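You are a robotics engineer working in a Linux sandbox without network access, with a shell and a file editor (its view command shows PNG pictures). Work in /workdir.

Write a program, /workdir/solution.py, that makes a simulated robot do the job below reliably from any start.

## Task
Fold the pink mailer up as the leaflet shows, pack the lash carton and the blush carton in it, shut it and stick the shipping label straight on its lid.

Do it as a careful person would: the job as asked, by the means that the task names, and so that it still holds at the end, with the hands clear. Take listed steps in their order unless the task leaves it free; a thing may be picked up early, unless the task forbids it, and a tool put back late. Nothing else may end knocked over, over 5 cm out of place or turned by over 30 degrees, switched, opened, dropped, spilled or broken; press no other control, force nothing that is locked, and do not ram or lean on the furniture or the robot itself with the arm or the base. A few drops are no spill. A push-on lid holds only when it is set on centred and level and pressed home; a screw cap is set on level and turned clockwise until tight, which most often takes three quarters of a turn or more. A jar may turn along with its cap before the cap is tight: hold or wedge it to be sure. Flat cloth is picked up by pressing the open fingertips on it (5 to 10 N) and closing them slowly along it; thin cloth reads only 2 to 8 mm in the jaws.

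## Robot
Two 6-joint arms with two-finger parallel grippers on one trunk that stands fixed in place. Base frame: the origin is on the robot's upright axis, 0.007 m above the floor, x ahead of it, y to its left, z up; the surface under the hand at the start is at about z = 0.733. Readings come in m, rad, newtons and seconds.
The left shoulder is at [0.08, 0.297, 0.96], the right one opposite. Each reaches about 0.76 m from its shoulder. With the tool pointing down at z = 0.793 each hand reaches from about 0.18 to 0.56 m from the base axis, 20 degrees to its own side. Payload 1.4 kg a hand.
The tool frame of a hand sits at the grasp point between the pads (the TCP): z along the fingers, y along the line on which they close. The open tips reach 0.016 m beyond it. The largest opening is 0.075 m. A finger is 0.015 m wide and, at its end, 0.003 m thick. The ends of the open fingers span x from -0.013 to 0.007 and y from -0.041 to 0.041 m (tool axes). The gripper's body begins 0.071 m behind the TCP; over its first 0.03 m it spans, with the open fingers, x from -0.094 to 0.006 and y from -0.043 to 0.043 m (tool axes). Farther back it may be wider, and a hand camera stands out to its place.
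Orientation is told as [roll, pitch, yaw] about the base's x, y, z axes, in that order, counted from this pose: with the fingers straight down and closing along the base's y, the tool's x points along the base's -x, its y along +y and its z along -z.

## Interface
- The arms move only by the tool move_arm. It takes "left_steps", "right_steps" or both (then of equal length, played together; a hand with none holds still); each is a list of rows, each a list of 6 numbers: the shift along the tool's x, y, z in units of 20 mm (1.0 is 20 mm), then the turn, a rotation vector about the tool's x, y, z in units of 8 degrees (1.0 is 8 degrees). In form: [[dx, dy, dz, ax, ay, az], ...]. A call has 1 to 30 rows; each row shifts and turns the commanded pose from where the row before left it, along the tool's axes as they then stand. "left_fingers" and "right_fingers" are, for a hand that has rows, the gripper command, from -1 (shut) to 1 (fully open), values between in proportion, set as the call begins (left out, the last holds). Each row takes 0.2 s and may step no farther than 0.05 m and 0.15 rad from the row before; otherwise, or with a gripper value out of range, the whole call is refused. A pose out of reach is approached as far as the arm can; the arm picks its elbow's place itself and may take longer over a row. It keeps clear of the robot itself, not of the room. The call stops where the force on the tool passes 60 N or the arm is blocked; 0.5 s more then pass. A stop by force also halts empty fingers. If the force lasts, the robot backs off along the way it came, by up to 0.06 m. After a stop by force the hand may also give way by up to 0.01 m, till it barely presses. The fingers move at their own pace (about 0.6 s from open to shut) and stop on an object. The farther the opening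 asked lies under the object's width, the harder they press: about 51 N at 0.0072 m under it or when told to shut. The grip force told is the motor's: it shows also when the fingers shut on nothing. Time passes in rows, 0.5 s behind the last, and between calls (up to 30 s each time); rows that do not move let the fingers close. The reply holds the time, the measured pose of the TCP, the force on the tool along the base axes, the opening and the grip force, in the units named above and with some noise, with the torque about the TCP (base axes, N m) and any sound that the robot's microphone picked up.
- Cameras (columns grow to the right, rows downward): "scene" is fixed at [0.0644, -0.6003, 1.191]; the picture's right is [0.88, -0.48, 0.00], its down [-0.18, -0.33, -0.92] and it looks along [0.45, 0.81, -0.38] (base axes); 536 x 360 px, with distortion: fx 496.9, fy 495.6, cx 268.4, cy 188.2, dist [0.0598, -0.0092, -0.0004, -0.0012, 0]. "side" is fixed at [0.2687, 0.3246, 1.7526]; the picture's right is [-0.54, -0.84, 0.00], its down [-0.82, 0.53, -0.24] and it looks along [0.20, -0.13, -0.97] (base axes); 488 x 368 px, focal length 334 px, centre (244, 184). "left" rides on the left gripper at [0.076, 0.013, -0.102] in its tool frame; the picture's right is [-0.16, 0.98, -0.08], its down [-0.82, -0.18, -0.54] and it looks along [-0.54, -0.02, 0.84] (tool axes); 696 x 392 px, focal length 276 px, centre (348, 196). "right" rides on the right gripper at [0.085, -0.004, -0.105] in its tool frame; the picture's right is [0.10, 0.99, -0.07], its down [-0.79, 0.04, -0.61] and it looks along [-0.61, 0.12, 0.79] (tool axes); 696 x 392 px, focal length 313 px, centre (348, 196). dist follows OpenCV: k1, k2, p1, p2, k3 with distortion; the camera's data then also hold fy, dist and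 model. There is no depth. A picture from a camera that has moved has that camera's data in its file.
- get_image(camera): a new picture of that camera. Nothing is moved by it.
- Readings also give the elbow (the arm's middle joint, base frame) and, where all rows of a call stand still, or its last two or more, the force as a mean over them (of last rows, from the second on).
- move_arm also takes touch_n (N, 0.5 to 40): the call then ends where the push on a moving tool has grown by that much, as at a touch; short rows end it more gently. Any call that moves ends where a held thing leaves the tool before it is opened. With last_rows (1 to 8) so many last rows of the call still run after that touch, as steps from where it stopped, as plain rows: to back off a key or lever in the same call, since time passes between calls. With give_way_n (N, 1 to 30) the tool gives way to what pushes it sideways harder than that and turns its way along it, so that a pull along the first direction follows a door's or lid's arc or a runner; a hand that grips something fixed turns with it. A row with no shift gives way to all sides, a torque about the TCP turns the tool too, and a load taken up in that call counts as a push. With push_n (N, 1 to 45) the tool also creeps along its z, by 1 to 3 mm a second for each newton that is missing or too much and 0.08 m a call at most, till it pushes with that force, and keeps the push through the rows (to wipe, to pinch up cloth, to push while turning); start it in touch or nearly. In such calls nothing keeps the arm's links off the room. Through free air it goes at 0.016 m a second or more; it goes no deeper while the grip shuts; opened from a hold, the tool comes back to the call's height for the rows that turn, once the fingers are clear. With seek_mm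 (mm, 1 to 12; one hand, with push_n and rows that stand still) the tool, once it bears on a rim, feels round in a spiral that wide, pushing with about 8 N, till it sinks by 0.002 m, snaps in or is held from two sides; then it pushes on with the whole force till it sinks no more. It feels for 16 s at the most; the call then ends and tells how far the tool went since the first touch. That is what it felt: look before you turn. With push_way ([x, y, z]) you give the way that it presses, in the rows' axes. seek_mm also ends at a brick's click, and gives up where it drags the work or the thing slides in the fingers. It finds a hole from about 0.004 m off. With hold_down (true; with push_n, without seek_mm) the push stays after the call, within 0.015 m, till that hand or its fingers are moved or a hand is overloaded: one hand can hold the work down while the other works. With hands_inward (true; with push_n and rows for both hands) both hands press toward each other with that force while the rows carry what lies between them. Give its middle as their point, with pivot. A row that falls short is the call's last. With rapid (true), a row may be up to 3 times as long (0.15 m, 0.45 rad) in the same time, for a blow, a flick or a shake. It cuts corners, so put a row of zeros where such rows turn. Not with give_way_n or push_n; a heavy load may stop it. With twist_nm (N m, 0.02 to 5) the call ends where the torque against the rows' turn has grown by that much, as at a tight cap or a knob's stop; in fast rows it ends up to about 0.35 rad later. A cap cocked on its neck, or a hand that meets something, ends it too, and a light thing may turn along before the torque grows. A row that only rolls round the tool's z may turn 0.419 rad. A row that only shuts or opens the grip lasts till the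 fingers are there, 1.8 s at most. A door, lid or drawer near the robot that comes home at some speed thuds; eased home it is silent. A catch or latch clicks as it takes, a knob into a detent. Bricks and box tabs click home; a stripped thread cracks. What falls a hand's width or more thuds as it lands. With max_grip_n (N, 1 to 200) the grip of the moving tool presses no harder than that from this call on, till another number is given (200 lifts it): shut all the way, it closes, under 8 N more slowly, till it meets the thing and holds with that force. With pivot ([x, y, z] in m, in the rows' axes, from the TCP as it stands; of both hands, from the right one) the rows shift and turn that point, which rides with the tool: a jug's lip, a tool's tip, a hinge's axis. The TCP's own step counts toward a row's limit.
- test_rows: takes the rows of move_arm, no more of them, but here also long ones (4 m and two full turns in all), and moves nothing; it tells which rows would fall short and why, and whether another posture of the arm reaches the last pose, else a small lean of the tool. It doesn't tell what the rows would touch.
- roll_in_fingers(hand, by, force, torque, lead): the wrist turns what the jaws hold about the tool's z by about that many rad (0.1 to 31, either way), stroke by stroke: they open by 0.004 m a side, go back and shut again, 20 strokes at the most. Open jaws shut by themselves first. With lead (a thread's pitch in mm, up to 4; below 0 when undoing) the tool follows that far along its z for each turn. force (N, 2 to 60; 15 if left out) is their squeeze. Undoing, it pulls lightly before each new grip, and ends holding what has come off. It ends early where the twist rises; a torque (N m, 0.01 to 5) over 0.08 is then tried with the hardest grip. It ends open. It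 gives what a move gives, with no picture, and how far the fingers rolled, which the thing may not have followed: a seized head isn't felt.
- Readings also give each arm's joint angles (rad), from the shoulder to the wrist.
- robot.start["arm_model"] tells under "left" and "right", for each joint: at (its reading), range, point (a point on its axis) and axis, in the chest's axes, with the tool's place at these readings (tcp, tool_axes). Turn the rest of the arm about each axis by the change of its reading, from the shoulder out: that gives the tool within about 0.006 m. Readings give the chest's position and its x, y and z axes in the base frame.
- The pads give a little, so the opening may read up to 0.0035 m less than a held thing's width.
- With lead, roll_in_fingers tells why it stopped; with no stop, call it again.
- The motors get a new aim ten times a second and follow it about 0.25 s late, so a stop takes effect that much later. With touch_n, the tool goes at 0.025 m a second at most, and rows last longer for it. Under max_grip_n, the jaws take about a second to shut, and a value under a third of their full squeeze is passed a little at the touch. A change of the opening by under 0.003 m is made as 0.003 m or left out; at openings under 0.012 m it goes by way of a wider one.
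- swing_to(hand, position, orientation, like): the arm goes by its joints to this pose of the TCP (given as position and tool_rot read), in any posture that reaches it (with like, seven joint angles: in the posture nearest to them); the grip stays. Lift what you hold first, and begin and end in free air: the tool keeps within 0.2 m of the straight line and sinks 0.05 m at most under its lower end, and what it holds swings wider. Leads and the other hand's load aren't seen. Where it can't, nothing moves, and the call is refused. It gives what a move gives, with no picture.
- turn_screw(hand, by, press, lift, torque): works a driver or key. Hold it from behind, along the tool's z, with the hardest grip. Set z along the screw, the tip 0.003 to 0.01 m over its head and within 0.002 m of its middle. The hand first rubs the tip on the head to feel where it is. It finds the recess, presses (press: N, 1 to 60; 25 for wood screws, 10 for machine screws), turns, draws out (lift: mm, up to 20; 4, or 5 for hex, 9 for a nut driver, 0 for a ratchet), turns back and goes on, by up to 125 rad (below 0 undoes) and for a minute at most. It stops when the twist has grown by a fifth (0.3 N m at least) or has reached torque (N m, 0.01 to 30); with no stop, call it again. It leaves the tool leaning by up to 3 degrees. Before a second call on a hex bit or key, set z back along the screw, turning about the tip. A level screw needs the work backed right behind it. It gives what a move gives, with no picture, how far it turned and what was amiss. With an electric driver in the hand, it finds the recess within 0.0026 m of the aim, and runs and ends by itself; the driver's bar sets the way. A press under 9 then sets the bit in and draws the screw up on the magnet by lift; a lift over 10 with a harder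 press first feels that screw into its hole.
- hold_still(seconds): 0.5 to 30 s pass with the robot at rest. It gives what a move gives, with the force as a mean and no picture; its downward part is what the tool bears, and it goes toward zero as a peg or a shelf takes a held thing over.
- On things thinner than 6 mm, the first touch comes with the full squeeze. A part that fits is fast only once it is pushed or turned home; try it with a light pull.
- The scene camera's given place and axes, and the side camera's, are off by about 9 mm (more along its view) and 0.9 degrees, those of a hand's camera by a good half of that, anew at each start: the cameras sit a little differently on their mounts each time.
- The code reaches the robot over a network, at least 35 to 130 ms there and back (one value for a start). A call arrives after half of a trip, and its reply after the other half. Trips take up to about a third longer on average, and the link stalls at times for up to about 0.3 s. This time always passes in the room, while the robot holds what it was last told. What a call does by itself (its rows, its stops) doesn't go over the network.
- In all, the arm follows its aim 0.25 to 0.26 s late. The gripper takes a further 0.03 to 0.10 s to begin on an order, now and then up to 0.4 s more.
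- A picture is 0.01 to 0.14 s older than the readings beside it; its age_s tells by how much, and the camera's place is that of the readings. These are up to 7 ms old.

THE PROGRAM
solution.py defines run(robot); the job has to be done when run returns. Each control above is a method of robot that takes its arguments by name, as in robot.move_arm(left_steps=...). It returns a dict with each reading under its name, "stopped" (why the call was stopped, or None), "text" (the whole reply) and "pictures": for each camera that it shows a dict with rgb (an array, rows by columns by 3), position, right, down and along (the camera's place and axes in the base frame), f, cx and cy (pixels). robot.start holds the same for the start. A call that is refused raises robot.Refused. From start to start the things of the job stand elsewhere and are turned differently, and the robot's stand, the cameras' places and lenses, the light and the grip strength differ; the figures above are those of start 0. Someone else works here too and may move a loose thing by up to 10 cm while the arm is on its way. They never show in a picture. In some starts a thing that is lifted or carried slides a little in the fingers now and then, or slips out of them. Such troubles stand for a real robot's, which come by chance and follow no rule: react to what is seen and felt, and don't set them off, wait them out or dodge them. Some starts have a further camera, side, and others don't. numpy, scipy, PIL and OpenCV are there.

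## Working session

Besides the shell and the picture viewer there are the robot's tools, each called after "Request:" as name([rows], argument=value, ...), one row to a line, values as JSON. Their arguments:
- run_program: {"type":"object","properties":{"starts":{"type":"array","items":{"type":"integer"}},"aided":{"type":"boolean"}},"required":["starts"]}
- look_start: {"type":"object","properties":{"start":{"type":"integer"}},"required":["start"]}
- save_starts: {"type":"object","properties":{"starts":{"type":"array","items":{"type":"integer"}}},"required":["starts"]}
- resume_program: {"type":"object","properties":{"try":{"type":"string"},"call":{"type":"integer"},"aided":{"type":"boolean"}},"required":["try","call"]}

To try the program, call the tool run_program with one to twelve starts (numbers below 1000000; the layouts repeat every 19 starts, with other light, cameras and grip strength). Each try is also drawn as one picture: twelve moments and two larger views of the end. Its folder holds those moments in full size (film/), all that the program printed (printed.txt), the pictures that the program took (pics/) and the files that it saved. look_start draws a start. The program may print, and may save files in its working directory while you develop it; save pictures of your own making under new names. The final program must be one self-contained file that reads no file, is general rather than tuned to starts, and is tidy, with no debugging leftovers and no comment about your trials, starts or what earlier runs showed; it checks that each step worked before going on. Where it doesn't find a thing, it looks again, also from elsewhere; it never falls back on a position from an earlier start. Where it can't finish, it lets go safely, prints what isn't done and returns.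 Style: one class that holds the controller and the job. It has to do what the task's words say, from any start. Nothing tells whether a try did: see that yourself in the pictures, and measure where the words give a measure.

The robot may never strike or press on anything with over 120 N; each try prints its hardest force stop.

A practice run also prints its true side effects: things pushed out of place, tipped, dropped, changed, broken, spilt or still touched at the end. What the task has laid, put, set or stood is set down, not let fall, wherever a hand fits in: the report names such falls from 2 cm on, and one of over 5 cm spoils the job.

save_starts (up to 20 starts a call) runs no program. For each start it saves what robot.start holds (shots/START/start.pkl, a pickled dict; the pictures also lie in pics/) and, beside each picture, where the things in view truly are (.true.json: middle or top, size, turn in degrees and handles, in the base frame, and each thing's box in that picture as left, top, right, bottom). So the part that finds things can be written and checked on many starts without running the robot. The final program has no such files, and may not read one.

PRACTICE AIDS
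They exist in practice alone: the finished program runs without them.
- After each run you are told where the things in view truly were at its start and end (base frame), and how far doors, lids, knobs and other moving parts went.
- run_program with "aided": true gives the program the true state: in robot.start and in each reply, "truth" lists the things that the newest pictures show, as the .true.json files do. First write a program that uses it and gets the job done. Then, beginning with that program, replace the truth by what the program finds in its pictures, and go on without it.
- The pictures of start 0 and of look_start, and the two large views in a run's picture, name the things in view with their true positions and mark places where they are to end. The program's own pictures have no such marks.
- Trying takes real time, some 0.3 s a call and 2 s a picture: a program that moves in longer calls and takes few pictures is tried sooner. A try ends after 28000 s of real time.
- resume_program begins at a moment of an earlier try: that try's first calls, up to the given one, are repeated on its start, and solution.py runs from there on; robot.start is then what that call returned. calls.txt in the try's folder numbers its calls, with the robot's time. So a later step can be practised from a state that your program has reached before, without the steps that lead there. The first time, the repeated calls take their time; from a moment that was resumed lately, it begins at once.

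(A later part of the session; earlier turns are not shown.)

```bash
cd /workdir && ./b.sh 99 >/dev/null; python3 t34.py | cut -c1-150; grep -n "^HUB\|^OUTLINE" src/a_head.py; sed -n '/def table_margin/,/^$/p' src/*.py; cat > t74.py <<'E'
from lib import *
import sys,glob
def job(run,n):
    L=pickle.load(open(f'runs/{run}/log.pkl','rb'))
    j=MailerJob.__new__(MailerJob); j.__dict__.update(pickle.load(open(glob.glob(f'runs/{run}/state_*_cal.pkl')[0],'rb'))[2]); upgrade(j)
    for name,k,r,st in L:
        if r.get('n',0)<=n and st:
            j.__dict__.update(pickle.loads(st))
            if 'left_position' in r: j.reading=r
    return j
if __name__=='__main__':
  self=job(sys.argv[1],int(sys.argv[2])); target=self.places['flat']
  swing, start, end = wrap(yaw_of(target) - yaw_of(self.box)), carry(self.box, HUB), carry(target, HUB)
  print(start,end,swing/DEG,self.label[:3,3],self.corner[:2,3],yaw_of(self.corner)/DEG)
  for part in sorted({np.clip(swing, -limit * DEG, limit * DEG) for limit in (0, 25, 40)}):
    poses = []
    for share in np.linspace(0, 1, 7):
        nearer = 35 * share * min(1, abs(swing - share * part) / 0.4)
        hub = start + min(1, 1.5 * share) * (end - start) - [nearer, 0, 0]
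        poses.append(level_pose(*hub, yaw_of(self.box) + share * part) @ pose(-HUB))
    for pair in NOOKS:
        left, right = sorted(pair, key=lambda nook: -poses[3][1, :2] @ nook[:2])
        paths = {"left": self.in_nook("left", left, right, poses), "right": self.in_nook("right", right, left, poses)}
        abreast = min(frame[1, :2] @ unit(np.subtract(left[:2], right[:2])) for frame in poses)
        if abreast>.3: print(round(part/DEG),left[:2],right[:2],f'ab{abreast:.2f}',*[f'{h[0]} e{self.ease(h,*p[::3]):.0f} t{self.table_margin([t[:3,3] for t,_ in p[2:-3]]):.0f} {p[3][0][:2,3].astype(int)}{p[-4][0][:2,3].astype(int)}' for h,p in paths.items()])
E
python3 t74.py 100_start305 61;  python3 t74.py 100_start309 87
```

```text
0 mailer (448  125 dir  -26) label ( 472 -224  -63) lash ( 499  513  -24) blush ( 406  391  -83) []
1 mailer (480  -71 dir -172) label ( 455 -429  -96) lash ( 362  160  -79) blush ( 524  339   86) []
2 mailer (403   31 dir  -55) label ( 435 -270 -135) lash ( 534  415  149) blush ( 425  345  123) []
3 mailer (447   91 dir   29) label ( 482 -341  -98) lash ( 367  349  -21) blush ( 655  348   36) []
4 mailer (383   61 dir   29) label ( 520 -219 -123) lash ( 612  335 -119) blush ( 444  355 -107) []
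5 mailer (424   62 dir -136) label ( 467 -303  -67) lash ( 475  383    7) blush ( 636  342 -109) []
6 mailer (543  -74 dir  175) label ( 279 -461 -108) lash ( 442  169  150) blush ( 713  104 -174) []
7 mailer (438   67 dir  -30) label ( 464 -270  -65) lash ( 371  334   91) blush ( 466  375 -131) []
8 mailer (439   29 dir   23) label ( 562 -421  -58) lash ( 352  321   -5) blush ( 463  280   39) []
9 mailer (439   37 dir    0) label ( 562 -211 -124) lash ( 579  375  176) blush ( 628  262 -131) []
10 mailer (301  164 dir  -18) label ( 512 -244  -78) lash ( 575  371   18) blush ( 356  461 -146) []
11 mailer (342  224 dir  -13) label ( 499 -273  -63) lash ( 593  473   39) blush ( 294  443   48) []
12 mailer (431  -52 dir  -14) label ( 515 -459 -136) lash ( 590  329 -130) blush ( 572  235   -6) []
13 mailer (391  144 dir  -37) label ( 560 -177  -73) lash ( 451  528  107) blush ( 397  434  -50) []
14 mailer (401   72 dir   13) label ( 524 -240  -49) lash ( 481  360 -154) blush ( 652  398  136) []
15 mailer (354   31 dir    1) label ( 498 -210  -74) lash ( 266  363  163) blush ( 383  398  -34) []
16 mailer (403   27 dir   18) label ( 575 -238  -74) lash ( 348  333   87) blush ( 651  378  -75) []
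17 mailer (446   31 dir  -38) label ( 576 -304 -112) lash ( 711  212  154) blush ( 557  375 -151) []
18 mailer (401 -124 dir   -9) label ( 446 -536  -91) lash ( 479  153   37) blush ( 557  270  -18) []
72:OUTLINE = np.r_[HALF_OUTLINE, HALF_OUTLINE[::-1] * [-1, 1], [(-9, -113), (-4, -109), (4, -109), (9, -113)]]
73:OUTLINE = np.c_[OUTLINE, np.full(len(OUTLINE), CARD)]
74:HUB = np.array([0, 45, 0])
    def table_margin(self, points):
        """How far the outermost of the points lies inside the table's near and left edges."""
        return (carry(invert(self.corner), points)[..., :2] * [1, -1]).min()

[354.3   7.8 748.3] [389.3   7.8 748.3] -124.01802377923777 [ 461.6 -423.5  823.3] [251.6 558.9] 4.0
-40 (154, 65) (-154, -65) ab0.45 l e3 t169 [451 136][506  38] r e-6 t-90 [ 319 -185][ 208 -112]
-40 (114, 124) (-154, -65) ab0.63 l e18 t101 [385 149][462  94] r e-6 t-90 [ 319 -185][ 208 -112]
-40 (89, 230) (-154, -65) ab0.81 l e25 t13 [290 209][430 198] r e-6 t-90 [ 319 -185][ 208 -112]
-25 (114, 124) (-114, 124) ab0.33 l e25 t101 [385 149][436 119] r e-10 t-82 [211 -18][220  45]
-25 (154, 65) (-154, -65) ab0.67 l e11 t169 [451 136][493  76] r e9 t-56 [ 319 -185][ 244 -146]
-25 (114, 124) (-154, -65) ab0.81 l e25 t101 [385 149][436 119] r e9 t-56 [ 319 -185][ 244 -146]
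-25 (89, 230) (-154, -65) ab0.94 l e25 t13 [290 209][378 211] r e9 t-56 [ 319 -185][ 244 -146]
0 (114, 124) (-114, 124) ab0.69 l e25 t101 [385 149][381 143] r e-10 t-82 [211 -18][217 -14]
0 (154, 65) (-154, -65) ab0.92 l e25 t169 [451 136][451 129] r e25 t16 [ 319 -185][ 320 -178]
0 (154, -65) (-154, 65) ab0.36 l e-16 t253 [548  35][541  35] r e-8 t-76 [222 -84][229 -84]
0 (114, 124) (-154, -65) ab0.98 l e25 t101 [385 149][381 143] r e25 t16 [ 319 -185][ 320 -178]
0 (89, 230) (-154, -65) ab1.00 l e25 t13 [290 209][289 202] r e25 t16 [ 319 -185][ 320 -178]
[364.1  80.9 733.1] [389.3  80.1 733.1] 125.59459354575661 [ 468.8 -292.7  808.1] [284.3 667.8] -5.0
0 (114, 124) (-114, 124) ab0.43 l e-21 t-14 [220  60][217  58] r e24 t200 [438 -44][423 -40]
0 (154, -65) (-154, 65) ab0.75 l e5 t16 [270 253][262 245] r e-3 t258 [496 -10][484  -4]
0 (154, -65) (-114, 124) ab0.87 l e5 t16 [270 253][262 245] r e24 t200 [438 -44][423 -40]
0 (-154, -65) (89, 230) ab0.42 l e-8 t304 [557 115][540 112] r e-28 t-27 [197 -48][194 -48]
0 (154, -65) (-89, 230) ab0.97 l e5 t16 [270 253][262 245] r e25 t139 [ 367 -130][ 354 -125]
25 (154, -65) (-154, 65) ab0.40 l e-26 t-41 [270 253][201 191] r e-9 t268 [496 -10][508  58]
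25 (154, -65) (-114, 124) ab0.58 l e-26 t-41 [270 253][201 191] r e6 t210 [438 -44][467   0]
25 (-154, -65) (89, 230) ab0.42 l e-8 t266 [557 115][509 188] r e-26 t-26 [197 -48][ 263 -103]
25 (154, -65) (-89, 230) ab0.78 l e-26 t-41 [270 253][201 191] r e25 t149 [ 367 -130][ 441 -105]
40 (154, -65) (-114, 124) ab0.35 l e-41 t-61 [270 253][177 148] r e-4 t210 [438 -44][484  31]
40 (-154, -65) (89, 230) ab0.42 l e-8 t230 [557 115][476 224] r e-26 t-26 [197 -48][ 314 -121]
40 (154, -65) (-89, 230) ab0.59 l e-41 t-61 [270 253][177 148] r e11 t149 [ 367 -130][486 -76]
```

```bash
cd /workdir && cat t34.py; ls shots | head -30 | tr '\n' ' '; python3 -c "
import json;print([t['name'] for t in json.load(open('shots/1/pics/000_scene.true.json'))][:40])" 2>&1 | cut -c1-300; ls shots/1/pics
```

```text
import rep,numpy as np
S=rep.S;D=S.DEG
for n in range(19):
    T=rep.layout(n); m=T['pink mailer']; f=lambda k:'(%4.0f %4.0f %4.0f)'%(*np.array(T[k]['centre'][:2])*1e3,T[k]['yaw'])
    print(n,'mailer (%3.0f %4.0f dir %4.0f)'%(*np.array(m['centre'][:2])*1e3,S.wrap((m['yaw']+90)*D)/D),'label',f('shipping label'),'lash',f('lash carton'),'blush',f('blush carton'),[ (k[:6],*np.round(np.array(t['centre'][:2])*1e3).astype(int).tolist()) for k,t in T.items() if 'mailer' not in k and k not in('shipping label','lash carton','blush carton','label feeder')])
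0 1 10 11 12 13 14 15 16 17 18 2 3 4 5 6 7 8 9 Traceback (most recent call last):
  File "<string>", line 2, in <module>
    import json;print([t['name'] for t in json.load(open('shots/1/pics/000_scene.true.json'))][:40])
                       ~^^^^^^^^
TypeError: string indices must be integers, not 'str'
000_left.json
000_left.png
000_left.true.json
000_right.json
000_right.png
000_right.true.json
000_scene.json
000_scene.png
000_scene.true.json
000_side.json
000_side.png
000_side.true.json
```

```bash
cd /workdir && sed -n '/^def project/,/^def /p' src/a_head.py | head -20; cat > t75.py <<'E'
from lib import *
import rep
out=[]
for n in (1,5,6):
    s=pickle.load(open(f'shots/{n}/start.pkl','rb')); T=rep.layout(n); z=T['pink mailer']['centre'][2]*1e3
    c='side' if 'side' in s['pictures'] else 'scene'; v=dict(s['pictures'][c]); v['eye']=camera_pose(v)
    X,Y=np.meshgrid(np.arange(1000,100,-2.5),np.arange(600,-600,-2.5),indexing='ij')
    P=project(v,np.c_[X.ravel(),Y.ravel(),np.full(X.size,z)]); P=P[0] if isinstance(P,tuple) else P
    im=cv2.remap(v['rgb'],*[P[:,i].reshape(X.shape).astype('f4') for i in (0,1)],1)
    for x in range(200,1000,100): cv2.line(im,(0,int((1000-x)/2.5)),(480,int((1000-x)/2.5)),(0,255,0),1); cv2.putText(im,str(x),(0,int((1000-x)/2.5)-2),0,.4,(255,255,0))
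    out.append(im)
cv2.imwrite('v/top156.png',np.hstack(out)[...,::-1])
E
python3 t75.py
```

```text
def project(view, points, eye=None):
    """Pixels (column, row) and depths of points in a view."""
    local = carry(invert(view["eye"] if eye is None else eye), points)
    depth = np.maximum(local[..., 2], 1)
    u, v = local[..., 0] / depth, local[..., 1] / depth
    if view.get("dist") is not None:
        k1, k2, p1, p2, k3 = view["dist"]
        r = np.minimum(u * u + v * v, 1)
        gain = 1 + r * (k1 + r * (k2 + r * k3))
        u, v = u * gain + 2 * p1 * u * v + p2 * (r + 2 * u * u), v * gain + p1 * (r + 2 * v * v) + 2 * p2 * u * v
    pixels = np.stack([view["f"] * u + view["cx"] - 0.5, view.get("fy", view["f"]) * v + view["cy"] - 0.5], -1)
    return pixels, local[..., 2]


def in_view(view, pixels, depth, border=3):
```

View /workdir/v/top156.png

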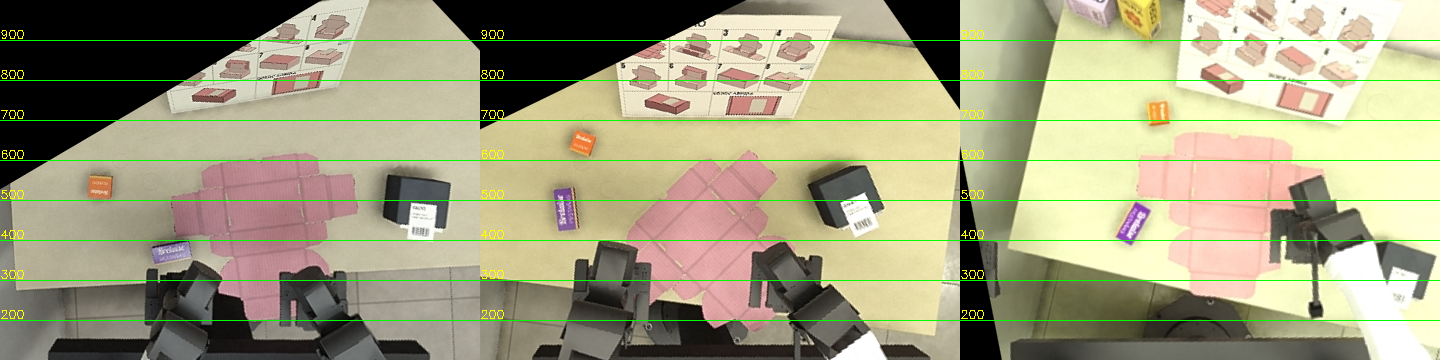

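```bash
cd /workdir && cat > t76.py <<'E'
from lib import *
import glob
ok=[];bad=[]
for run in sorted(glob.glob('runs/09[0-9]_*')+glob.glob('runs/1[0-9][0-9]_*')):
    L=pickle.load(open(run+'/log.pkl','rb')); prev=None
    for name,k,r,st in L:
        if not st: continue
        d=pickle.loads(st)
        if name=='move_arm' and prev is not None:
          for h in SIDE:
            if h+'_steps' not in k: continue
            m=re.search(h+r' hand out of reach.*?row (\d+) \((.*)',r['text']); aim=prev['aim'][h]; A=[]
            for row in k[h+'_steps']: aim=aim@nudge(np.array(row)*([20]*3+[8*DEG]*3)); A.append(aim)
            fine=np.abs(aim-d['aim'][h]).max()<.5 and h not in (d.get('adrift') or ())
            G=lambda a:(body_gap(arm_frames(h,arm_joints(h,a)[0])),run[5:],r['n'],h,a[:3,3].round(),(a[:3,2]*100).round(),(a[:3,0]*100).round())
            if m: bad.append((*G(A[int(m[1])-1]),fine,m[2][7:75]))
            elif fine and not r['stopped'] and 'out of reach' not in r['text']: ok.append(min((G(a) for a in A),key=lambda o:o[0]))
        prev=d
for o in bad+sorted(ok,key=lambda o:o[0])[:10]: print(round(o[0]),*o[1:])
E
python3 t76.py | tr -s ' ' | sed 's/the arm would meet the//'
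```

```text
-22 090_start26 195 right [219. 54. 846.] [ 66. 25. -71.] [-72. -7. -69.] True  robot's body; short by 0.006 m and 0.087 rad)
123 093_start28 163 right [450. 158. 793.] [ 79. 0. -61.] [-60. 19. -78.] True  other arm; short by 0.008 m and 0.07 rad)
-2 099_start306 264 left [280. 187. 693.] [ 17. 20. -96.] [-98. 3. -17.] True  robot's body; short by 0.009 m and 0.035 rad)
50 099_start306 266 left [363. 130. 771.] [ 49. 3. -87.] [-87. -3. -49.] False  robot's body; short by 0.022 m and 0.0 rad)
-8 100_start309 67 left [240. 228. 748.] [ -7. -11. -99.] [-99. 10. 6.] True  robot's body; short by 0.005 m and 0.017 rad
-5 100_start309 91 left [251. 245. 748.] [ -3. -8. -100.] [-100. 9. 2.] True  robot's body; short by 0.012 m and 0.035 rad)
-9 100_start309 114 left [259. 268. 747.] [ 5. -8. -100.] [-100. 4. -5.] True  robot's body; short by 0.007 m and 0.0 rad)
-7 100_start309 137 left [262. 283. 748.] [ 5. -7. -100.] [-100. -0. -5.] True  robot's body; short by 0.004 m and 0.0 rad)
-9 100_start309 90 left [236. 239. 748.] [ -9. -9. -99.] [-99. 10. 8.]
-6 090_start26 187 right [274. 83. 803.] [ 54. 17. -83.] [-44. -78. -44.]
-5 095_start201 65 left [240. 252. 759.] [ -3. -6. -100.] [-99. 15. 2.]
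-5 096_start201 58 left [241. 252. 758.] [ -3. -6. -100.] [-99. 15. 2.]
-4 100_start309 113 left [259. 268. 757.] [ 5. -8. -100.] [-100. 4. -5.]
-2 096_start201 56 left [234. 220. 761.] [-10. -18. -98.] [-99. 15. 7.]
-2 095_start201 63 left [234. 219. 761.] [-10. -19. -98.] [-99. 15. 7.]
-2 095_start201 64 left [244. 220. 759.] [ -6. -18. -98.] [-99. 15. 3.]
-2 096_start201 57 left [245. 221. 759.] [ -5. -18. -98.] [-99. 15. 2.]
-1 100_start309 136 left [262. 283. 758.] [ 5. -7. -100.] [-100. -0. -5.]
```

```bash
cd /workdir && python3 - <<'E'
from ed import sub
sub('b_core','''        return arm_frames(hand, np.clip(joints, LOW + 0.04, HIGH - 0.04))[6]
''','''        frames = arm_frames(hand, np.clip(joints, LOW + 0.04, HIGH - 0.04))
        return pose((max(0, -body_gap(frames)), 0, 0)) @ frames[6]
''')
s=open('src/d_plan.py').read()
a=s.index('    def slide_blank'); b=s.index('        self.move(fingers={hand: 0 for hand in SIDE}, speed=200')
s=s[:a]+'''    def strokes(self, target):
        """The ways to slide the blank toward a pose between two fingertips, each as (merit, paths, pose at its end)."""
        swing, start, end = wrap(yaw_of(target) - yaw_of(self.box)), carry(self.box, HUB), carry(target, HUB)
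        parts = {np.clip(swing, -limit * DEG, limit * DEG) for limit in (0, 25, 40, 55, 75)}
        for part, farther in product(parts, (-30, 0, 30, 60, 90)):
            goal = end + [farther * min(1, abs(swing - part) / 0.4), 0, 0]
            poses = [level_pose(*start + min(1, 1.5 * share) * (goal - start), yaw_of(self.box) + share * part) @ pose(-HUB)
                     for share in np.linspace(0, 1, 7)]
            depth = max(carry(invert(self.corner) @ frame, OUTLINE)[:, 0].max() for frame in poses[1:])
            gain = 25 * abs(part) if part else min(-10, np.linalg.norm(goal - start) - 50)
            for pair in NOOKS:
                left, right = sorted(pair, key=lambda nook: -poses[3][1, :2] @ nook[:2])
                abreast = min(frame[1, :2] @ unit(np.subtract(left[:2], right[:2])) for frame in poses)
                if abreast > 0.5:
                    paths = {"left": self.in_nook("left", left, right, poses), "right": self.in_nook("right", right, left, poses)}
                    ease = min(self.ease(hand, *path[1::3]) for hand, path in paths.items())
                    margin = self.table_margin([tip[:3, 3] for path in paths.values() for tip, _ in path[2:-3]])
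                    yield min(12, ease, 2 * margin - 10, FREE_DEPTH - depth) + 20 * abreast + gain, paths, poses[-1]

    def slide_blank(self, target):
        """Takes the flat blank between two fingertips and slides it toward a pose, as far as one stroke goes."""
        score, paths, self.box = max(self.strokes(target), key=lambda stroke: stroke[0])
'''+s[b:]
open('src/d_plan.py','w').write(s)
sub('a_head','HUB = np.array([0, 45, 0])\n','HUB = np.array([0, 45, 0])\nFREE_DEPTH = 445\n')
E
./b.sh 99 >/dev/null; cat > t77.py <<'E'
from lib import *
import glob,time
seen_=set()
for f in sorted(glob.glob('runs/*/state_*_cal.pkl'),reverse=True):
    n=int(f.split('start')[1].split('/')[0])%19; d=pickle.load(open(f,'rb'))[2]
    if n in seen_ or d.get('corner') is None or not d.get('places'): continue
    seen_.add(n); self=MailerJob.__new__(MailerJob); self.__dict__.update(d); upgrade(self); self.plan_places(); target=self.places['flat']
    dep=lambda F:carry(invert(self.corner)@F,OUTLINE)[:,0].max()
    s=f'{n} d{dep(self.box):.0f}/{dep(target):.0f}/{dep(self.places["walls"]):.0f} {yaw_of(self.box)/DEG+90:.0f}'
    for stroke in range(10):
        off = (self.box - target)[:2, 3]
        if (abs(wrap(yaw_of(target) - yaw_of(self.box))) < (6 + stroke) * DEG and -25 < off[1] < 60 and off[0] > -15 and carry(self.box, (-147, 88, 0))[0] < 480 + 2 * stroke): break
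        t=time.time(); sc,paths,self.box=max(self.strokes(target),key=lambda s:s[0]); t=time.time()-t
        s+=f' >{wrap(yaw_of(self.box)+np.pi/2)/DEG:.0f} x{carry(self.box,HUB)[0]:.0f} e{min(self.ease(h,*p) for h,p in paths.items()):.0f} m{self.table_margin([tip[:3, 3] for path in paths.values() for tip, _ in path[2:-3]]):.0f} d{dep(self.box):.0f}'
    print(s)
print(t)
E
python3 t77.py
```

```text
10 d404/451/527 -18 >7 x385 e-1 m80 d445
9 d418/391/411 0 >10 x444 e21 m56 d391
8 d414/372/412 24 >10 x444 e25 m10 d372
7 d448/417/438 -29 >-4 x426 e25 m40 d390 >10 x444 e25 m32 d417
5 d396/405/482 226 >-109 x389 e15 m33 d401 >-34 x359 e-11 m16 d369 >6 x400 e7 m29 d415
4 d424/418/476 30 >10 x409 e16 m84 d418
3 d448/401/430 28 >10 x444 e25 m52 d401
1 d311/345/428 189 >134 x449 e24 m21 d396 >109 x449 e25 m38 d405 >34 x359 e-34 m17 d311 >10 x389 e-2 m78 d345
0 d465/426/447 -26 >-1 x430 e10 m48 d405 >10 x444 e25 m51 d426
18 d419/385/425 -8 >10 x444 e-3 m66 d385
2 d402/369/445 -55 >0 x428 e25 m20 d408 >10 x389 e25 m66 d369
17 d433/402/447 -37 >3 x444 e16 m10 d403 >10 x444 e25 m78 d402
16 d460/447/468 19 >10 x444 e25 m118 d447
11 d445/452/528 -13 >10 x389 e-6 m248 d452
0.19132447242736816
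```

```bash
cd /workdir && python3 - <<'E'
from ed import sub
sub('d_plan','self.ease(hand, *path[1::3])','self.ease(hand, *path)')
E
./b.sh 99 >/dev/null; sed -i "s/^for f in sorted.*/import rep\nfor f in sorted(glob.glob('runs\/*\/state_*_cal.pkl'),reverse=True)+['start6\/','start12\/']:/; s/; d=pickle.load(open(f,'rb'))\[2\]/\n    if f[0]=='r': d=d0=pickle.load(open(f,'rb'))[2]\n    else:\n        T=rep.layout(n); B=true_box(T); t=T['shipping label']; x,y,a=CORNER[n]; d=dict(self.__dict__,box=B,table=B[2,3],label=level_pose(*np.array(t['centre'])*1e3,t['yaw']*DEG),corner=level_pose(x,y,B[2,3],a*DEG),middle=np.clip(B[1,3],-100,100))/" t77.py; python3 t77.py
```

```text
10 d404/451/527 -18 >7 x385 e-1 m80 d445
9 d418/391/411 0 >10 x444 e21 m56 d391
8 d414/372/412 24 >10 x444 e25 m10 d372
7 d448/417/438 -29 >-4 x426 e25 m40 d390 >10 x444 e25 m32 d417
5 d396/405/482 226 >-109 x389 e15 m33 d401 >-34 x359 e-11 m16 d369 >6 x405 e11 m34 d420
4 d424/418/476 30 >10 x409 e16 m84 d418
3 d448/401/430 28 >10 x444 e25 m52 d401
1 d311/345/428 189 >134 x449 e24 m21 d396 >109 x449 e25 m38 d405 >34 x359 e-34 m17 d311 >10 x389 e25 m6 d345
0 d465/426/447 -26 >-1 x430 e10 m48 d405 >10 x444 e25 m51 d426
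18 d419/385/425 -8 >10 x444 e-3 m66 d385
2 d402/369/445 -55 >0 x428 e25 m20 d408 >10 x389 e25 m66 d369
17 d433/402/447 -37 >3 x444 e16 m10 d403 >10 x444 e25 m78 d402
16 d460/447/468 19 >10 x444 e25 m118 d447
11 d445/452/528 -13 >10 x389 e-6 m248 d452Traceback (most recent call last):
  File "/workdir/t77.py", line 9, in <module>
    T=rep.layout(n); B=true_box(T); t=T['shipping label']; x,y,a=CORNER[n]; d=dict(self.__dict__,box=B,table=B[2,3],label=level_pose(*np.array(t['centre'])*1e3,t['yaw']*DEG),corner=level_pose(x,y,B[2,3],a*DEG),middle=np.clip(B[1,3],-100,100))
                                                                 ^^^^^^
NameError: name 'CORNER' is not defined
```

```bash
cd /workdir && sed -i '1a exec(open("dev/e30.py").readline())' t77.py && cat >> t77.py <<'E'
E
python3 t77.py | tail -3; cat > t78.py <<'E'
from t74 import *
self=job('100_start305',61); self.plan_places(); self.box=level_pose(449,8,self.table,19*DEG)@pose(-HUB)
for sc,paths,F in sorted(self.strokes(self.places['flat']),key=lambda s:-s[0])[:12]:
    s=f'{sc:.0f} >{yaw_of(F)/DEG+90:.0f} x{carry(F,HUB)[0]:.0f} d{carry(invert(self.corner)@F,OUTLINE)[:,0].max():.0f}'
    for h,p in paths.items():
        J=[arm_joints(h,t@pose(-TIP)) for t,_ in p]
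        s+=f' {h[0]} {p[3][0][:2,3].astype(int)}{p[-4][0][:2,3].astype(int)} j{min(100*r-7 for q,r in J):.0f} b{min(body_gap(arm_frames(h,q)) for q,r in J):.0f} t{self.table_margin([t[:3,3] for t,_ in p[2:-3]]):.0f}'
    print(s)
E
python3 t78.py | tr -s ' '
```

```text
6 d401/384/447 175 >135 x450 e25 m35 d373 >95 x420 e18 m18 d382 >20 x407 e-18 m-5 d364 >10 x420 e25 m60 d384
12 d412/369/404 -14 >-14 x474 e25 m39 d393 >10 x444 e-1 m37 d369
0.4492006301879883
9 >34 x359 d311 l [297 156][462 185] j40 b43 t16 r [636 -48][ 354 -181] j-34 b95 t51
9 >34 x389 d341 l [297 156][492 185] j29 b43 t16 r [636 -48][ 384 -181] j-34 b123 t81
9 >34 x419 d371 l [297 156][522 185] j3 b43 t16 r [636 -48][ 414 -181] j-34 b134 t111
9 >34 x449 d401 l [297 156][552 185] j-5 b43 t16 r [636 -48][ 444 -181] j-34 b132 t141
9 >34 x479 d431 l [297 156][582 185] j-12 b43 t16 r [636 -48][ 474 -181] j-34 b136 t170
9 >109 x479 d435 l [476 217][503 211] j12 b108 t197 r [ 336 -152][ 369 -146] j63 b80 t34
7 >84 x479 d415 l [476 217][587 182] j-18 b105 t197 r [ 336 -152][314 -85] j67 b54 t18
6 >109 x419 d375 l [476 217][443 211] j36 b134 t167 r [ 336 -152][ 309 -146] j67 b52 t9
1 >54 x359 d279 l [297 156][396 209] j61 b43 t16 r [636 -48][ 419 -171] j-34 b138 t116
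1 >54 x389 d309 l [297 156][426 209] j54 b43 t16 r [636 -48][ 449 -171] j-34 b140 t146
1 >54 x419 d339 l [297 156][456 209] j46 b43 t16 r [636 -48][ 479 -171] j-34 b132 t176
1 >54 x449 d369 l [297 156][486 209] j36 b43 t16 r [636 -48][ 509 -171] j-34 b105 t206
```

```bash
cd /workdir && grep -n "^from\|^import" src/a_head.py; python3 - <<'E'
from ed import sub
s=open('src/d_plan.py').read()
a=s.index('    def in_nook'); b=s.index('        self.move(fingers={hand: 0 for hand in SIDE}, speed=200')
s=s[:a]+'''    def on_table(self, hand, place, push=(0, 0, 0)):
        """The path point for fingers that stand on the table, leaning as far as the arm's reach asks."""
        x, y = place[0] - 60, place[1] - 300 * SIDE[hand]
        return spot(BASE, place, hand_rot(-4 * SIDE[hand], min(0, 470 - np.hypot(x, y)) / 6, np.arctan2(y, x) / DEG / 2), push)

    def in_nook(self, hand, nook, facing, poses):
        """The path on which a fingertip goes down by a nook of the blank, bears into it and takes it through poses."""
        seat, out = np.array([*nook[:2], 0]), slant(90, nook[2])
        inward = unit(unit([*facing[:2], 0] - seat) - 0.5 * out)

        def point(frame, off=0, z=0, press=0, squeeze=0, lead=0):
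            push = lead + frame[:3, :3] @ (squeeze * inward - [0, 0, press])
            return self.on_table(hand, carry(frame, seat + off * out + [0, 0, z]), push)

        path = [point(poses[0], 9, z) for z in (70, 10)] + [point(poses[0], 9, 0, 1), point(poses[0], 7, 0, 4), point(poses[0], 0, 0, 4, 1)]
        path += [point(b, 0, 0, 4, 1, 4 * unit(carry(b, seat) - carry(a, seat))) for a, b in zip(poses, poses[1:])]
        return path + [point(poses[-1], 10, 0, 1, -1), point(poses[-1], 22, 15), point(poses[-1], 22, 70)]

    def plan_stroke(self, target):
        """The nooks and the poses of the first of the strokes that most surely slide the blank to a pose."""
        @cache
        def footing(hand, x, y):
            places = [(x, y, self.table + z) for z in (0, 70)]
            return min(self.ease(hand, *(self.on_table(hand, place) for place in places)), self.table_margin(places) - 5)

        @cache
        def stroke(start, end):
            shares = np.linspace(0, (1.5, 1.5, 1), 7).clip(0, 1)
            poses = [level_pose(x, y, self.table, yaw) @ pose(-HUB) for x, y, yaw in start + shares * np.subtract(end, start)]
            room = FREE_DEPTH - max(carry(invert(self.corner) @ frame, OUTLINE)[:, 0].max() for frame in poses[2::2])
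            options = []
            for pair in NOOKS:
                nooks = sorted(pair, key=lambda nook: -poses[3][1, :2] @ nook[:2])
                seats = np.array([carry(frame, np.multiply(nooks, (1, 1, 0)))[:, :2] for frame in poses])
                abreast = min(unit(left - right)[1] for left, right in seats[::6])
                ease = -200 if abreast < 0.5 else min(footing(hand, *seat) for both in seats.round(-1) for hand, seat in zip(SIDE, both))
                options.append((42 - min(12, ease, room) - 20 * abreast, nooks))
            return *min(options), poses

        @cache
        def best(state, left):
            if state == final or not left:
                return 0 if state == final else np.inf, None
            ahead = [other for other in states if other != state and 0 <= np.sign(swing) * (other[2] - state[2]) < 76 * DEG]
            return min((stroke(state, other)[0] + best(other, left - 1)[0], other) for other in ahead)

        swing, (x, y, _) = wrap(yaw_of(target) - yaw_of(self.box)), carry(target, HUB)
        yaws = yaw_of(self.box) + np.linspace(0, swing, int(abs(swing) / (14 * DEG)) + 2)
        now, final = (*carry(self.box, HUB)[:2], yaws[0]), (x, y, yaws[-1])
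        states = [(x + farther, y, yaw) for farther in (-30, 0, 30, 60, 90) for yaw in yaws]
        return stroke(now, best(now, 6)[1])[1:]

    def slide_blank(self, target):
        """Takes the flat blank between two fingertips and slides it toward a pose, as far as one stroke goes."""
        (left, right), poses = self.plan_stroke(target)
        paths = {"left": self.in_nook("left", left, right, poses), "right": self.in_nook("right", right, left, poses)}
        self.box = poses[-1]
'''+s[b:]
s=s.replace('slid {score:.0f} to','slid to')
open('src/d_plan.py','w').write(s)
sub('a_head','from functools import partial','from functools import cache, partial')
s=open('t77.py').read()
s=s.replace("sc,paths,self.box=max(self.strokes(target),key=lambda s:s[0]); t=time.time()-t","(l,r),P=self.plan_stroke(target); t=time.time()-t; self.box=P[-1]; paths={'left':self.in_nook('left',l,r,P),'right':self.in_nook('right',r,l,P)}; s+=f' ({t:.0f}s)'*(t>1)")
open('t77.py','w').write(s)
E
./b.sh 99 >/dev/null; python3 t77.py
```

```text
7:import re
8:from contextlib import suppress
9:from functools import partial
10:from itertools import product
12:import cv2
13:import numpy as np
14:from scipy import ndimage
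15:from scipy.optimize import least_squares, minimize
16:from scipy.spatial.transform import Rotation
10 d404/451/527 -18 >10 x389 e-6 m188 d451
9 d418/391/411 0 >10 x444 e21 m56 d391
8 d414/372/412 24 >10 x444 e25 m10 d372
7 d448/417/438 -29 >10 x444 e0 m24 d417
5 d396/405/482 226 (2s) >-108 x389 e12 m30 d401 (1s) >-42 x359 e-10 m20 d359 >-3 x389 e19 m41 d399 >10 x389 e13 m45 d405
4 d424/418/476 30 >10 x409 e16 m84 d418
3 d448/401/430 28 >10 x444 e25 m52 d401
1 d311/345/428 189 (2s) >148 x449 e25 m27 d372 (1s) >79 x449 e-15 m-19 d381 >10 x389 e-15 m6 d345
0 d465/426/447 -26 >-2 x414 e20 m35 d389 >10 x444 e25 m33 d426
18 d419/385/425 -8 >1 x474 e8 m28 d414 >10 x444 e22 m76 d385
2 d402/369/445 -55 >-3 x419 e25 m18 d398 >10 x389 e25 m61 d369
17 d433/402/447 -37 >-2 x444 e25 m20 d401 >10 x444 e25 m64 d402
16 d460/447/468 19 >10 x444 e25 m118 d447
11 d445/452/528 -13 >10 x389 e-6 m248 d452
6 d401/384/447 175 (2s) >147 x450 e25 m49 d359 (1s) >92 x420 e8 m11 d380 >24 x390 e-17 m-3 d342 >10 x420 e25 m34 d384
12 d412/369/404 -14 >-14 x444 e25 m10 d364 >10 x444 e7 m8 d369
0.3383498191833496
```

```bash
cd /workdir && python3 - <<'E'
from ed import sub
sub('d_plan','options.append((42 - min(12, ease, room) - 20 * abreast, nooks))','options.append((30 - 20 * abreast + (15 - min(15, ease, room)) ** 2 / 10, nooks))')
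sub('d_plan','self.table_margin(places) - 5)','self.table_margin(places) - 10)')
sub('a_head','FREE_DEPTH = 445','FREE_DEPTH = 460')
E
./b.sh 99 >/dev/null; python3 t77.py | sed -E 's/ d[0-9/]+//g' | grep -vE '^[0-9]+ -?[0-9]+ >10 [^>]*$'
```

```text
10 -18 >-4 x389 e20 m104 >10 x389 e18 m69
7 -29 >-3 x444 e18 m55 >10 x444 e25 m54
5 226 (1s) >-108 x389 e12 m30 (1s) >-42 x359 e-10 m20 >-3 x389 e19 m41 >10 x389 e13 m45
1 189 (2s) >161 x449 e25 m42 (1s) >93 x449 e-3 m2 >24 x359 e-24 m18 >10 x389 e4 m104
0 -26 >-2 x414 e20 m35 >10 x444 e25 m33
18 -8 >1 x474 e8 m28 >10 x444 e22 m76
2 -55 >-3 x449 e19 m47 >10 x389 e25 m63
17 -37 >-14 x444 e25 m51 >10 x444 e14 m30
6 175 (2s) >161 x480 e25 m101 (1s) >92 x420 e-1 m11 >24 x390 e-17 m-3 >10 x420 e25 m34
12 -14 >-14 x474 e25 m39 >10 x444 e-1 m37
0.31363487243652344
```

```bash
cd /workdir && python3 - <<'E'
from lib import *
for k,d0 in ((6,470),(4,480),(3,490)):
  for z in (738,808):
    print(k,z,[ (d,round(100*arm_joints('right',spot(BASE,(60+d*np.cos(.35),-300+d*np.sin(.35),z),hand_rot(4,min(0,d0-d)/k,10))[0]@pose(-TIP))[1]-7)) for d in range(460,640,20)])
E
```

```text
6 738 [(460, 27), (480, 15), (500, 9), (520, 4), (540, -1), (560, -6), (580, -11), (600, -16), (620, -21)]
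6 808 [(460, 17), (480, 5), (500, -1), (520, -6), (540, -11), (560, -15), (580, -20), (600, -25), (620, -30)]
4 738 [(460, 27), (480, 7), (500, 9), (520, 12), (540, 14), (560, 17), (580, 19), (600, 20), (620, 21)]
4 808 [(460, 17), (480, -2), (500, -1), (520, 2), (540, 4), (560, 7), (580, 10), (600, 12), (620, 14)]
3 738 [(460, 27), (480, 7), (500, 2), (520, 12), (540, 22), (560, 31), (580, 40), (600, 48), (620, 54)]
3 808 [(460, 17), (480, -2), (500, -8), (520, 2), (540, 12), (560, 22), (580, 32), (600, 41), (620, 49)]
```

```bash
cd /workdir && python3 - <<'E'
from ed import sub
sub('d_plan','min(0, 470 - np.hypot(x, y)) / 6','np.clip((450 - np.hypot(x, y)) / 4.5, -25, 0)')
sub('d_plan','np.multiply(nooks, (1, 1, 0))','np.multiply(nooks, (1.04, 1.04, 0))')
E
./b.sh 99 >/dev/null; python3 t77.py | sed -E 's/ d[0-9/]+//g' | grep -vE '^[0-9]+ -?[0-9]+ >10 [^>]*$'; H='lbe|lfe|rbe|rfe|[lr]iw|[lr]wt|[lr]ow|bw' ./x.sh 100_start312 467 560 | head -24;  H='lbe|lfe|rbe|rfe|[lr]iw|[lr]wt|[lr]ow|bw' ./x.sh 100_start313 416 436
```

```text
8 24 >10 x474 e25 m39 >10 x444 e23 m201
5 226 (2s) >-95 x419 e10 m31 (1s) >-29 x359 e25 m89 >10 x389 e25 m149
1 189 (2s) >134 x389 e23 m51 (1s) >79 x479 e12 m11 >24 x389 e10 m47 >10 x389 e24 m134
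2 -55 >-16 x389 e21 m22 >10 x389 e25 m152
17 -37 >-14 x444 e25 m51 >10 x444 e25 m186
6 175 (2s) >147 x480 e24 m184 (1s) >79 x480 e13 m40 >10 x420 e11 m88
0.4305384159088135
== state 467 wing1
470 grip l[0 2 2] w2.6 box[2 2 0] 0 fw=90 llw=94
471 hold l[2 2 3] w2.6 box[2 2 0] 0 fw=90 llw=94
477 at r[-1 -5 -8] w65.8 box[-2 1 0] 0 fw=90 llw=94
478 90 r[5 13 5] w65.5 box[-2 0 2] -0 tilt2 fw=91 llw=94 l=20 rlw=43
479 135 r[-6 10 8] w65.7 box[-2 0 2] -0 tilt2 fw=91 llw=94 l=16 rlw=22
480 170 r[3 0 -4] w0.0 box[-2 0 0] -0 tilt1 fw=90 llw=94 l=11 rlw=22
481 off r[-1 -2 -3] w65.4 box[-1 -2 0] -1 fw=90 llw=93 l=5 rlw=22
TROUBLE bend_flaps:1765 the wing sprang back too far
502 grip l[1 1 2] w2.6 box[3 2 0] -1 fw=90 llw=93 l=4 rlw=22
503 hold l[2 2 3] w2.6 box[3 2 0] -1 fw=90 llw=93 l=4 rlw=22
509 at r[-2 -4 -5] w65.8 box[-0 1 0] 0 fw=90 llw=93 l=4 rlw=22
510 90 r[-15 -9 2] w65.8 box[-0 1 0] 0 fw=90 llw=93 l=5 rlw=22
511 135 r[-7 8 9] w65.8 box[-0 1 0] 0 tilt1 fw=90 llw=93 l=4 rlw=22
512 170 r[10 6 -4] w2.1 box[-0 0 2] -0 tilt2 fw=91 llw=93 rlw=3
513 off r[-1 -2 -3] w66.2 box[-0 0 0] -0 fw=90 llw=93 rlw=15
TROUBLE bend_flaps:1765 the wing sprang back too far
troubled:1953 <attempt:1826 <experiment:1986 Exception('too many')
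== state 416 wing1
419 grip l[2 2 1] w2.7 box[-0 2 0] -1 fw=90 llw=90 l=-4
420 hold l[2 3 2] w2.7 box[-0 2 1] -1 fw=90 llw=90 l=-4
426 at r[0 -3 -10] w66.3 box[-2 1 1] 0 fw=90 llw=90
427 90 r[-5 -2 -3] w66.3 box[-2 1 1] 0 fw=90 llw=90 l=3 rlw=93
428 135 r[2 5 0] w66.3 box[-2 1 0] -0 fw=90 llw=90 l=-10 rlw=131
429 170 r[12 -2 -3] w5.1 box[-2 1 1] -0 fw=90 llw=90 rlw=172
430 off r[2 -2 -2] w66.3 box[-2 1 1] 0 fw=90 llw=90 rlw=94
436 at r[1 -4 -2] w36.0 box[-3 2 1] 0 fw=90 llw=90 rlw=94 BENT{'r': 4}
```

```bash
cd /workdir && python3 - <<'E'
from ed import sub
s=open('src/f_lid.py').read()
a=s.index('    def turned'); b=s.index('    def fold_tuck')
s=s[:a]+'''    def turn_wing(self, hand):
        """Pinches a wing, pulls the lid upright by it and bends it so that it stays half way in."""
        def point(lid, angle, back=0, pull=0):
            along = turn(1, (11 - angle / 10) * DEG) @ slant(90, -35)
            return self.near(hand, (-108, 184, CARD / 2) - back * along, along, push=(0, -pull, 0), on=self.panel("left wing", lid=lid, wing=angle))

        lid, wing = self.angles["lid"], self.angles[hand + " wing"]
        self.move(fingers={hand: 44}, speed=200, **{hand: [self.aside(hand), point(lid, wing, 75), point(lid, wing)]}); status(self, "astride", hand); snap(self, "t")
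        self.grip_card(hand, "lid's wing")
        if lid < -6:
            self.move(**{hand: [point(lid / 2, wing, 0, 2)] + [point(14, 20, 0, 3)] * 2}); status(self, "upright", hand)
        self.move(**{hand: [point(0, angle) for angle in (35, 60, 85, 102)]}); status(self, "turned", hand); snap(self, "t f")
        self.move(fingers={hand: 44}, **{hand: [point(0, 80), point(0, 60), point(0, 50, 70)]}); status(self, "off", hand)
        self.angles["lid"] = 0

    def fold_wing(self, hand):
        """Pushes a wing on round with one finger and squeezes it on the lid, so that it springs back to square."""
        def point(angle, push=0, gap=3, radius=39, width=66):
            frame = self.panel("left wing", lid=self.angles["lid"] + 2.5 * push * np.cos(angle * DEG), wing=angle)
            place = carry(frame, (-87.2 - radius, 172 + angle / 17, -gap))
            return self.near(hand, place, slant(42, 0), (1, 0, 0), push * frame[:3, 2], (0, width / 2, 0))

        half_round = self.near(hand, (-190, 20, 130), slant(45, 0))
        self.move(fingers={hand: 66}, speed=200, **{hand: [half_round, point(20, 0, 16, 80), point(40, 0, 12)]}); status(self, "at", hand); snap(self, "t")
        self.move(speed=100, **{hand: [point(a, 4) for a in (55, 72, 90)]}); status(self, 90, hand); snap(self, "t")
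        self.move(speed=100, **{hand: [point(a, 3.5) for a in (115, 135)]}); status(self, 135, hand); snap(self, "t f")
        self.move(fingers={hand: 0}, squeeze=200, **{hand: [point(a, 0, 2, 38, w) for a, w in ((135, 50), (145, 26), (170, 10), (170, 10))]}); status(self, 170, hand); snap(self, "t")
        self.move(fingers={hand: 66}, **{hand: [point(170, 0, 2, 38, 10), point(150, 0, 2, 34, 36), point(120, 0, 2, 34), point(80, 0, 40, 34), half_round, self.aside(hand)]}); status(self, "off", hand)

'''+s[b:]
open('src/f_lid.py','w').write(s)
sub('h_job','''            if angles["lid"] < -12:
                self.raise_lid(hand)
                self.locate([hand], {"lid": 4})
''','''            if angles[wing] < 40 or angles["lid"] < -12:
                self.turn_wing(hand)
''')
sub('h_job','''        self.hold_front_wall(OTHER[hand], self.places[hand], 90 if self.rolled else O('ha', 86))
        self.locate([hand])
        if min(angles[outer], angles[inner]) < 70:
''','''        self.hold_front_wall(OTHER[hand], self.places[hand])
        self.locate([hand])
        self.heard = []
        if angles[outer] < 75:
''')
sub('h_job','''            self.move(**{OTHER[hand]: [self.holding(OTHER[hand], 90, HOLD)]})
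            angles["front"] = 90
''','')
sub('h_job','''            self.lock_side(hand)
            self.locate([hand], {outer: 90, inner: 86})
            require(min(angles[outer], angles[inner]) >= 70, "the inner wall did not lock")
        self.press_ridge(hand)
''','''            self.lock_side(hand)
        for tries in range(3):
            self.locate([hand], {outer: 90, inner: 86})
            require(angles[outer] >= 75, "the inner wall did not lock")
            self.press_ridge(hand)
            if self.clicked() or tries == 2:
                break
            self.lock_side(hand, above=True)
''')
sub('h_job','require(min(angles[outer], angles[inner]) >= 75, "the side came','require(angles[outer] >= 75, "the side came')
s=open('src/e_fold.py').read()
s=s.replace('''    def hold_front_wall(self, hand, target=None, upright=90):''','''    def upright(self):
        """The angle at which the front wall is held; leaning in, it would be in the way of the first inner wall."""
        return 89.5 if self.rolled else 86.5

    def hold_front_wall(self, hand, target=None):''').replace('self.holding(hand, upright, HOLD)','self.holding(hand, self.upright(), HOLD)').replace('self.angles["front"] = upright','self.angles["front"] = self.upright()').replace('self.holding(other, 90, HOLD)','self.holding(other, self.upright(), HOLD)')
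s=s.replace('def lock_side(self, hand):','def lock_side(self, hand, above=False):').replace('''        self.heard = []
        for gap, z''','''        if above:
            self.move(fingers={hand: 44}, **{hand: [astride(90, 44, 0, -25), astride(40, 44, 0, -12)]})
        for gap, z''')
s=s.replace('''            for width, press in ((0, 14), (12.5, 16), (12.5, 22)):
                if not any("click" in sound for sound in self.heard):
                    self.move(fingers={hand: width}, squeeze=7, **''','''            for width, squeeze, press in ((0, 7, 14), (0, 200, 12), (12.5, 7, 16), (12.5, 7, 22)):
                if not self.clicked():
                    self.move(fingers={hand: width}, squeeze=squeeze, **''')
open('src/e_fold.py','w').write(s)
sub('b_core','''    def settle(self''','''    def clicked(self):
        return any("click" in sound for sound in self.heard)

    def settle(self''')
E
cat src/c_track.py | sed -n '/def locate/,$p'; ls st | tr '\n' ' '
```

```text
    def locate(self, hands, expected=()):
        """Lets hands stand by and measures the mailer's pose and some creases, given with their expected angles.

        Where that doesn't explain the pictures, it searches widely and for all creases.
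        """
        self.move(fingers=dict.fromkeys(hands, 0), speed=220, **{hand: [self.stand_by(hand)] for hand in hands})
        for hand in self.adrift & set(hands):
            self.anchor(hand)
        self.angles.update(expected)
        loose = self.loose_creases()
        names = [name for name in loose if name in expected or (name in ("back", "lid") and self.angles["back"] > 50)]
        views = [self.evidence(self.look(camera)) for camera in self.colours]
        doubt = self.fit_mailer(views, names); seen(self, doubt, names)
        if doubt > 0.08:
            doubt = self.fit_mailer(views, loose, widely=True); seen(self, doubt, loose)
        require(doubt < 0.15, "the mailer was lost from sight")

    def loose_creases(self):
        """The creases that the rolled sides don't hold."""
        return [name for name in list(PANELS)[1:] if "top" not in name and ("wing" in name or name.split()[0] not in self.rolled)
                and not (self.rolled and name in ("front", "back"))]
ajar.pkl back.pkl back0.pkl blush.pkl carry.pkl clamp.pkl crease.pkl front.pkl front0.pkl hold.pkl label.pkl lash.pkl lean.pkl lears.pkl lhold.pkl llift.pkl lridge.pkl lseat.pkl lside.pkl lstart.pkl lwing.pkl packed.pkl pinched.pkl placed.pkl poseR.pkl rails.pkl rears.pkl rhold.pkl ridges.pkl rlid.pkl rlift.pkl room.pkl rridge.pkl rseat.pkl rside.pkl rstart.pkl rwing.pkl shut.pkl sol.py swap.pkl sweep.pk tray.pkl tuck.pkl walls.pkl wing1.pkl wing2.pkl 
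```

```bash
cd /workdir && python3 - <<'E'
from ed import sub
sub('e_fold','''        self.move(fingers={hand: 0}, squeeze=force, **{hand: [self.goal[hand]] * (2 if force > 50 else 4)})
        return''','''        for _ in range(3):
            self.move(fingers={hand: 0}, squeeze=force, **{hand: [self.goal[hand]] * (2 if force > 50 else 4)})
            if self.reading[hand + "_finger_force"] > 1.2:
                break
        return''')
sub('f_pack','self.grip("left", 8)','self.grip("left", 4)')
E
./m.sh n=9 | sed -E 's/ F\[[^]]*\]//g; s/ [lr](be|fe)=-?[0-9]+//g; s/ [rl](iw|ow|wt)=(8[6-9]|9[0-4])//g; s/^\[([0-9]+) [0-9.]+\]/\1/' | tr -s ' ' > /tmp/m.txt; grep -E "TROUBLE|==|held|DONE|FAIL|pressed" /tmp/m.txt | cut -c1-140; sed -n '/astride r.*lwt\|astride l/,/ at r.*rlw=9/p' /tmp/m.txt | grep -v seen | cut -c1-220 | tail -22; echo 'def run(robot): pass' > solution.py
```

```text
71 held l[-2 -2 -4] w2.5 r[-4 -1 3] w2.5 box[-5 -0 -0] 1 bw=149 fw=62 llw=10 l=-51 | 
72 held l[-2 -2 -4] w2.5 r[-4 -1 3] w2.5 box[-5 0 -0] 1 bw=149 fw=62 llw=10 l=-51 | 
73 held l[-2 -2 -4] w2.5 r[-4 -1 3] w2.5 box[-5 0 -0] 1 bw=149 fw=62 llw=10 l=-51 | 
74 held l[-2 -2 -4] w2.5 r[-4 -1 3] w2.5 box[-5 0 -0] 1 bw=149 fw=62 llw=10 l=-51 | 
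75 held l[-2 -2 -4] w2.5 r[-4 -1 3] w2.5 box[-5 0 -0] 1 bw=149 fw=62 llw=10 l=-51 | 
76 held l[-3 -2 -4] w2.5 r[-4 0 3] w2.5 box[-5 0 -0] 2 bw=149 fw=62 llw=10 l=-51 | 
77 held l[-3 -2 -4] w2.5 r[-4 0 3] w2.5 box[-6 0 -0] 2 bw=149 fw=61 llw=10 l=-51 | 
TROUBLE build_side:1774 the inner wall did not lock
TROUBLE build_side:1774 the inner wall did not lock
TROUBLE build_side:1774 the inner wall did not lock
TROUBLE build_side:1774 the inner wall did not lock
FAILED rside
```

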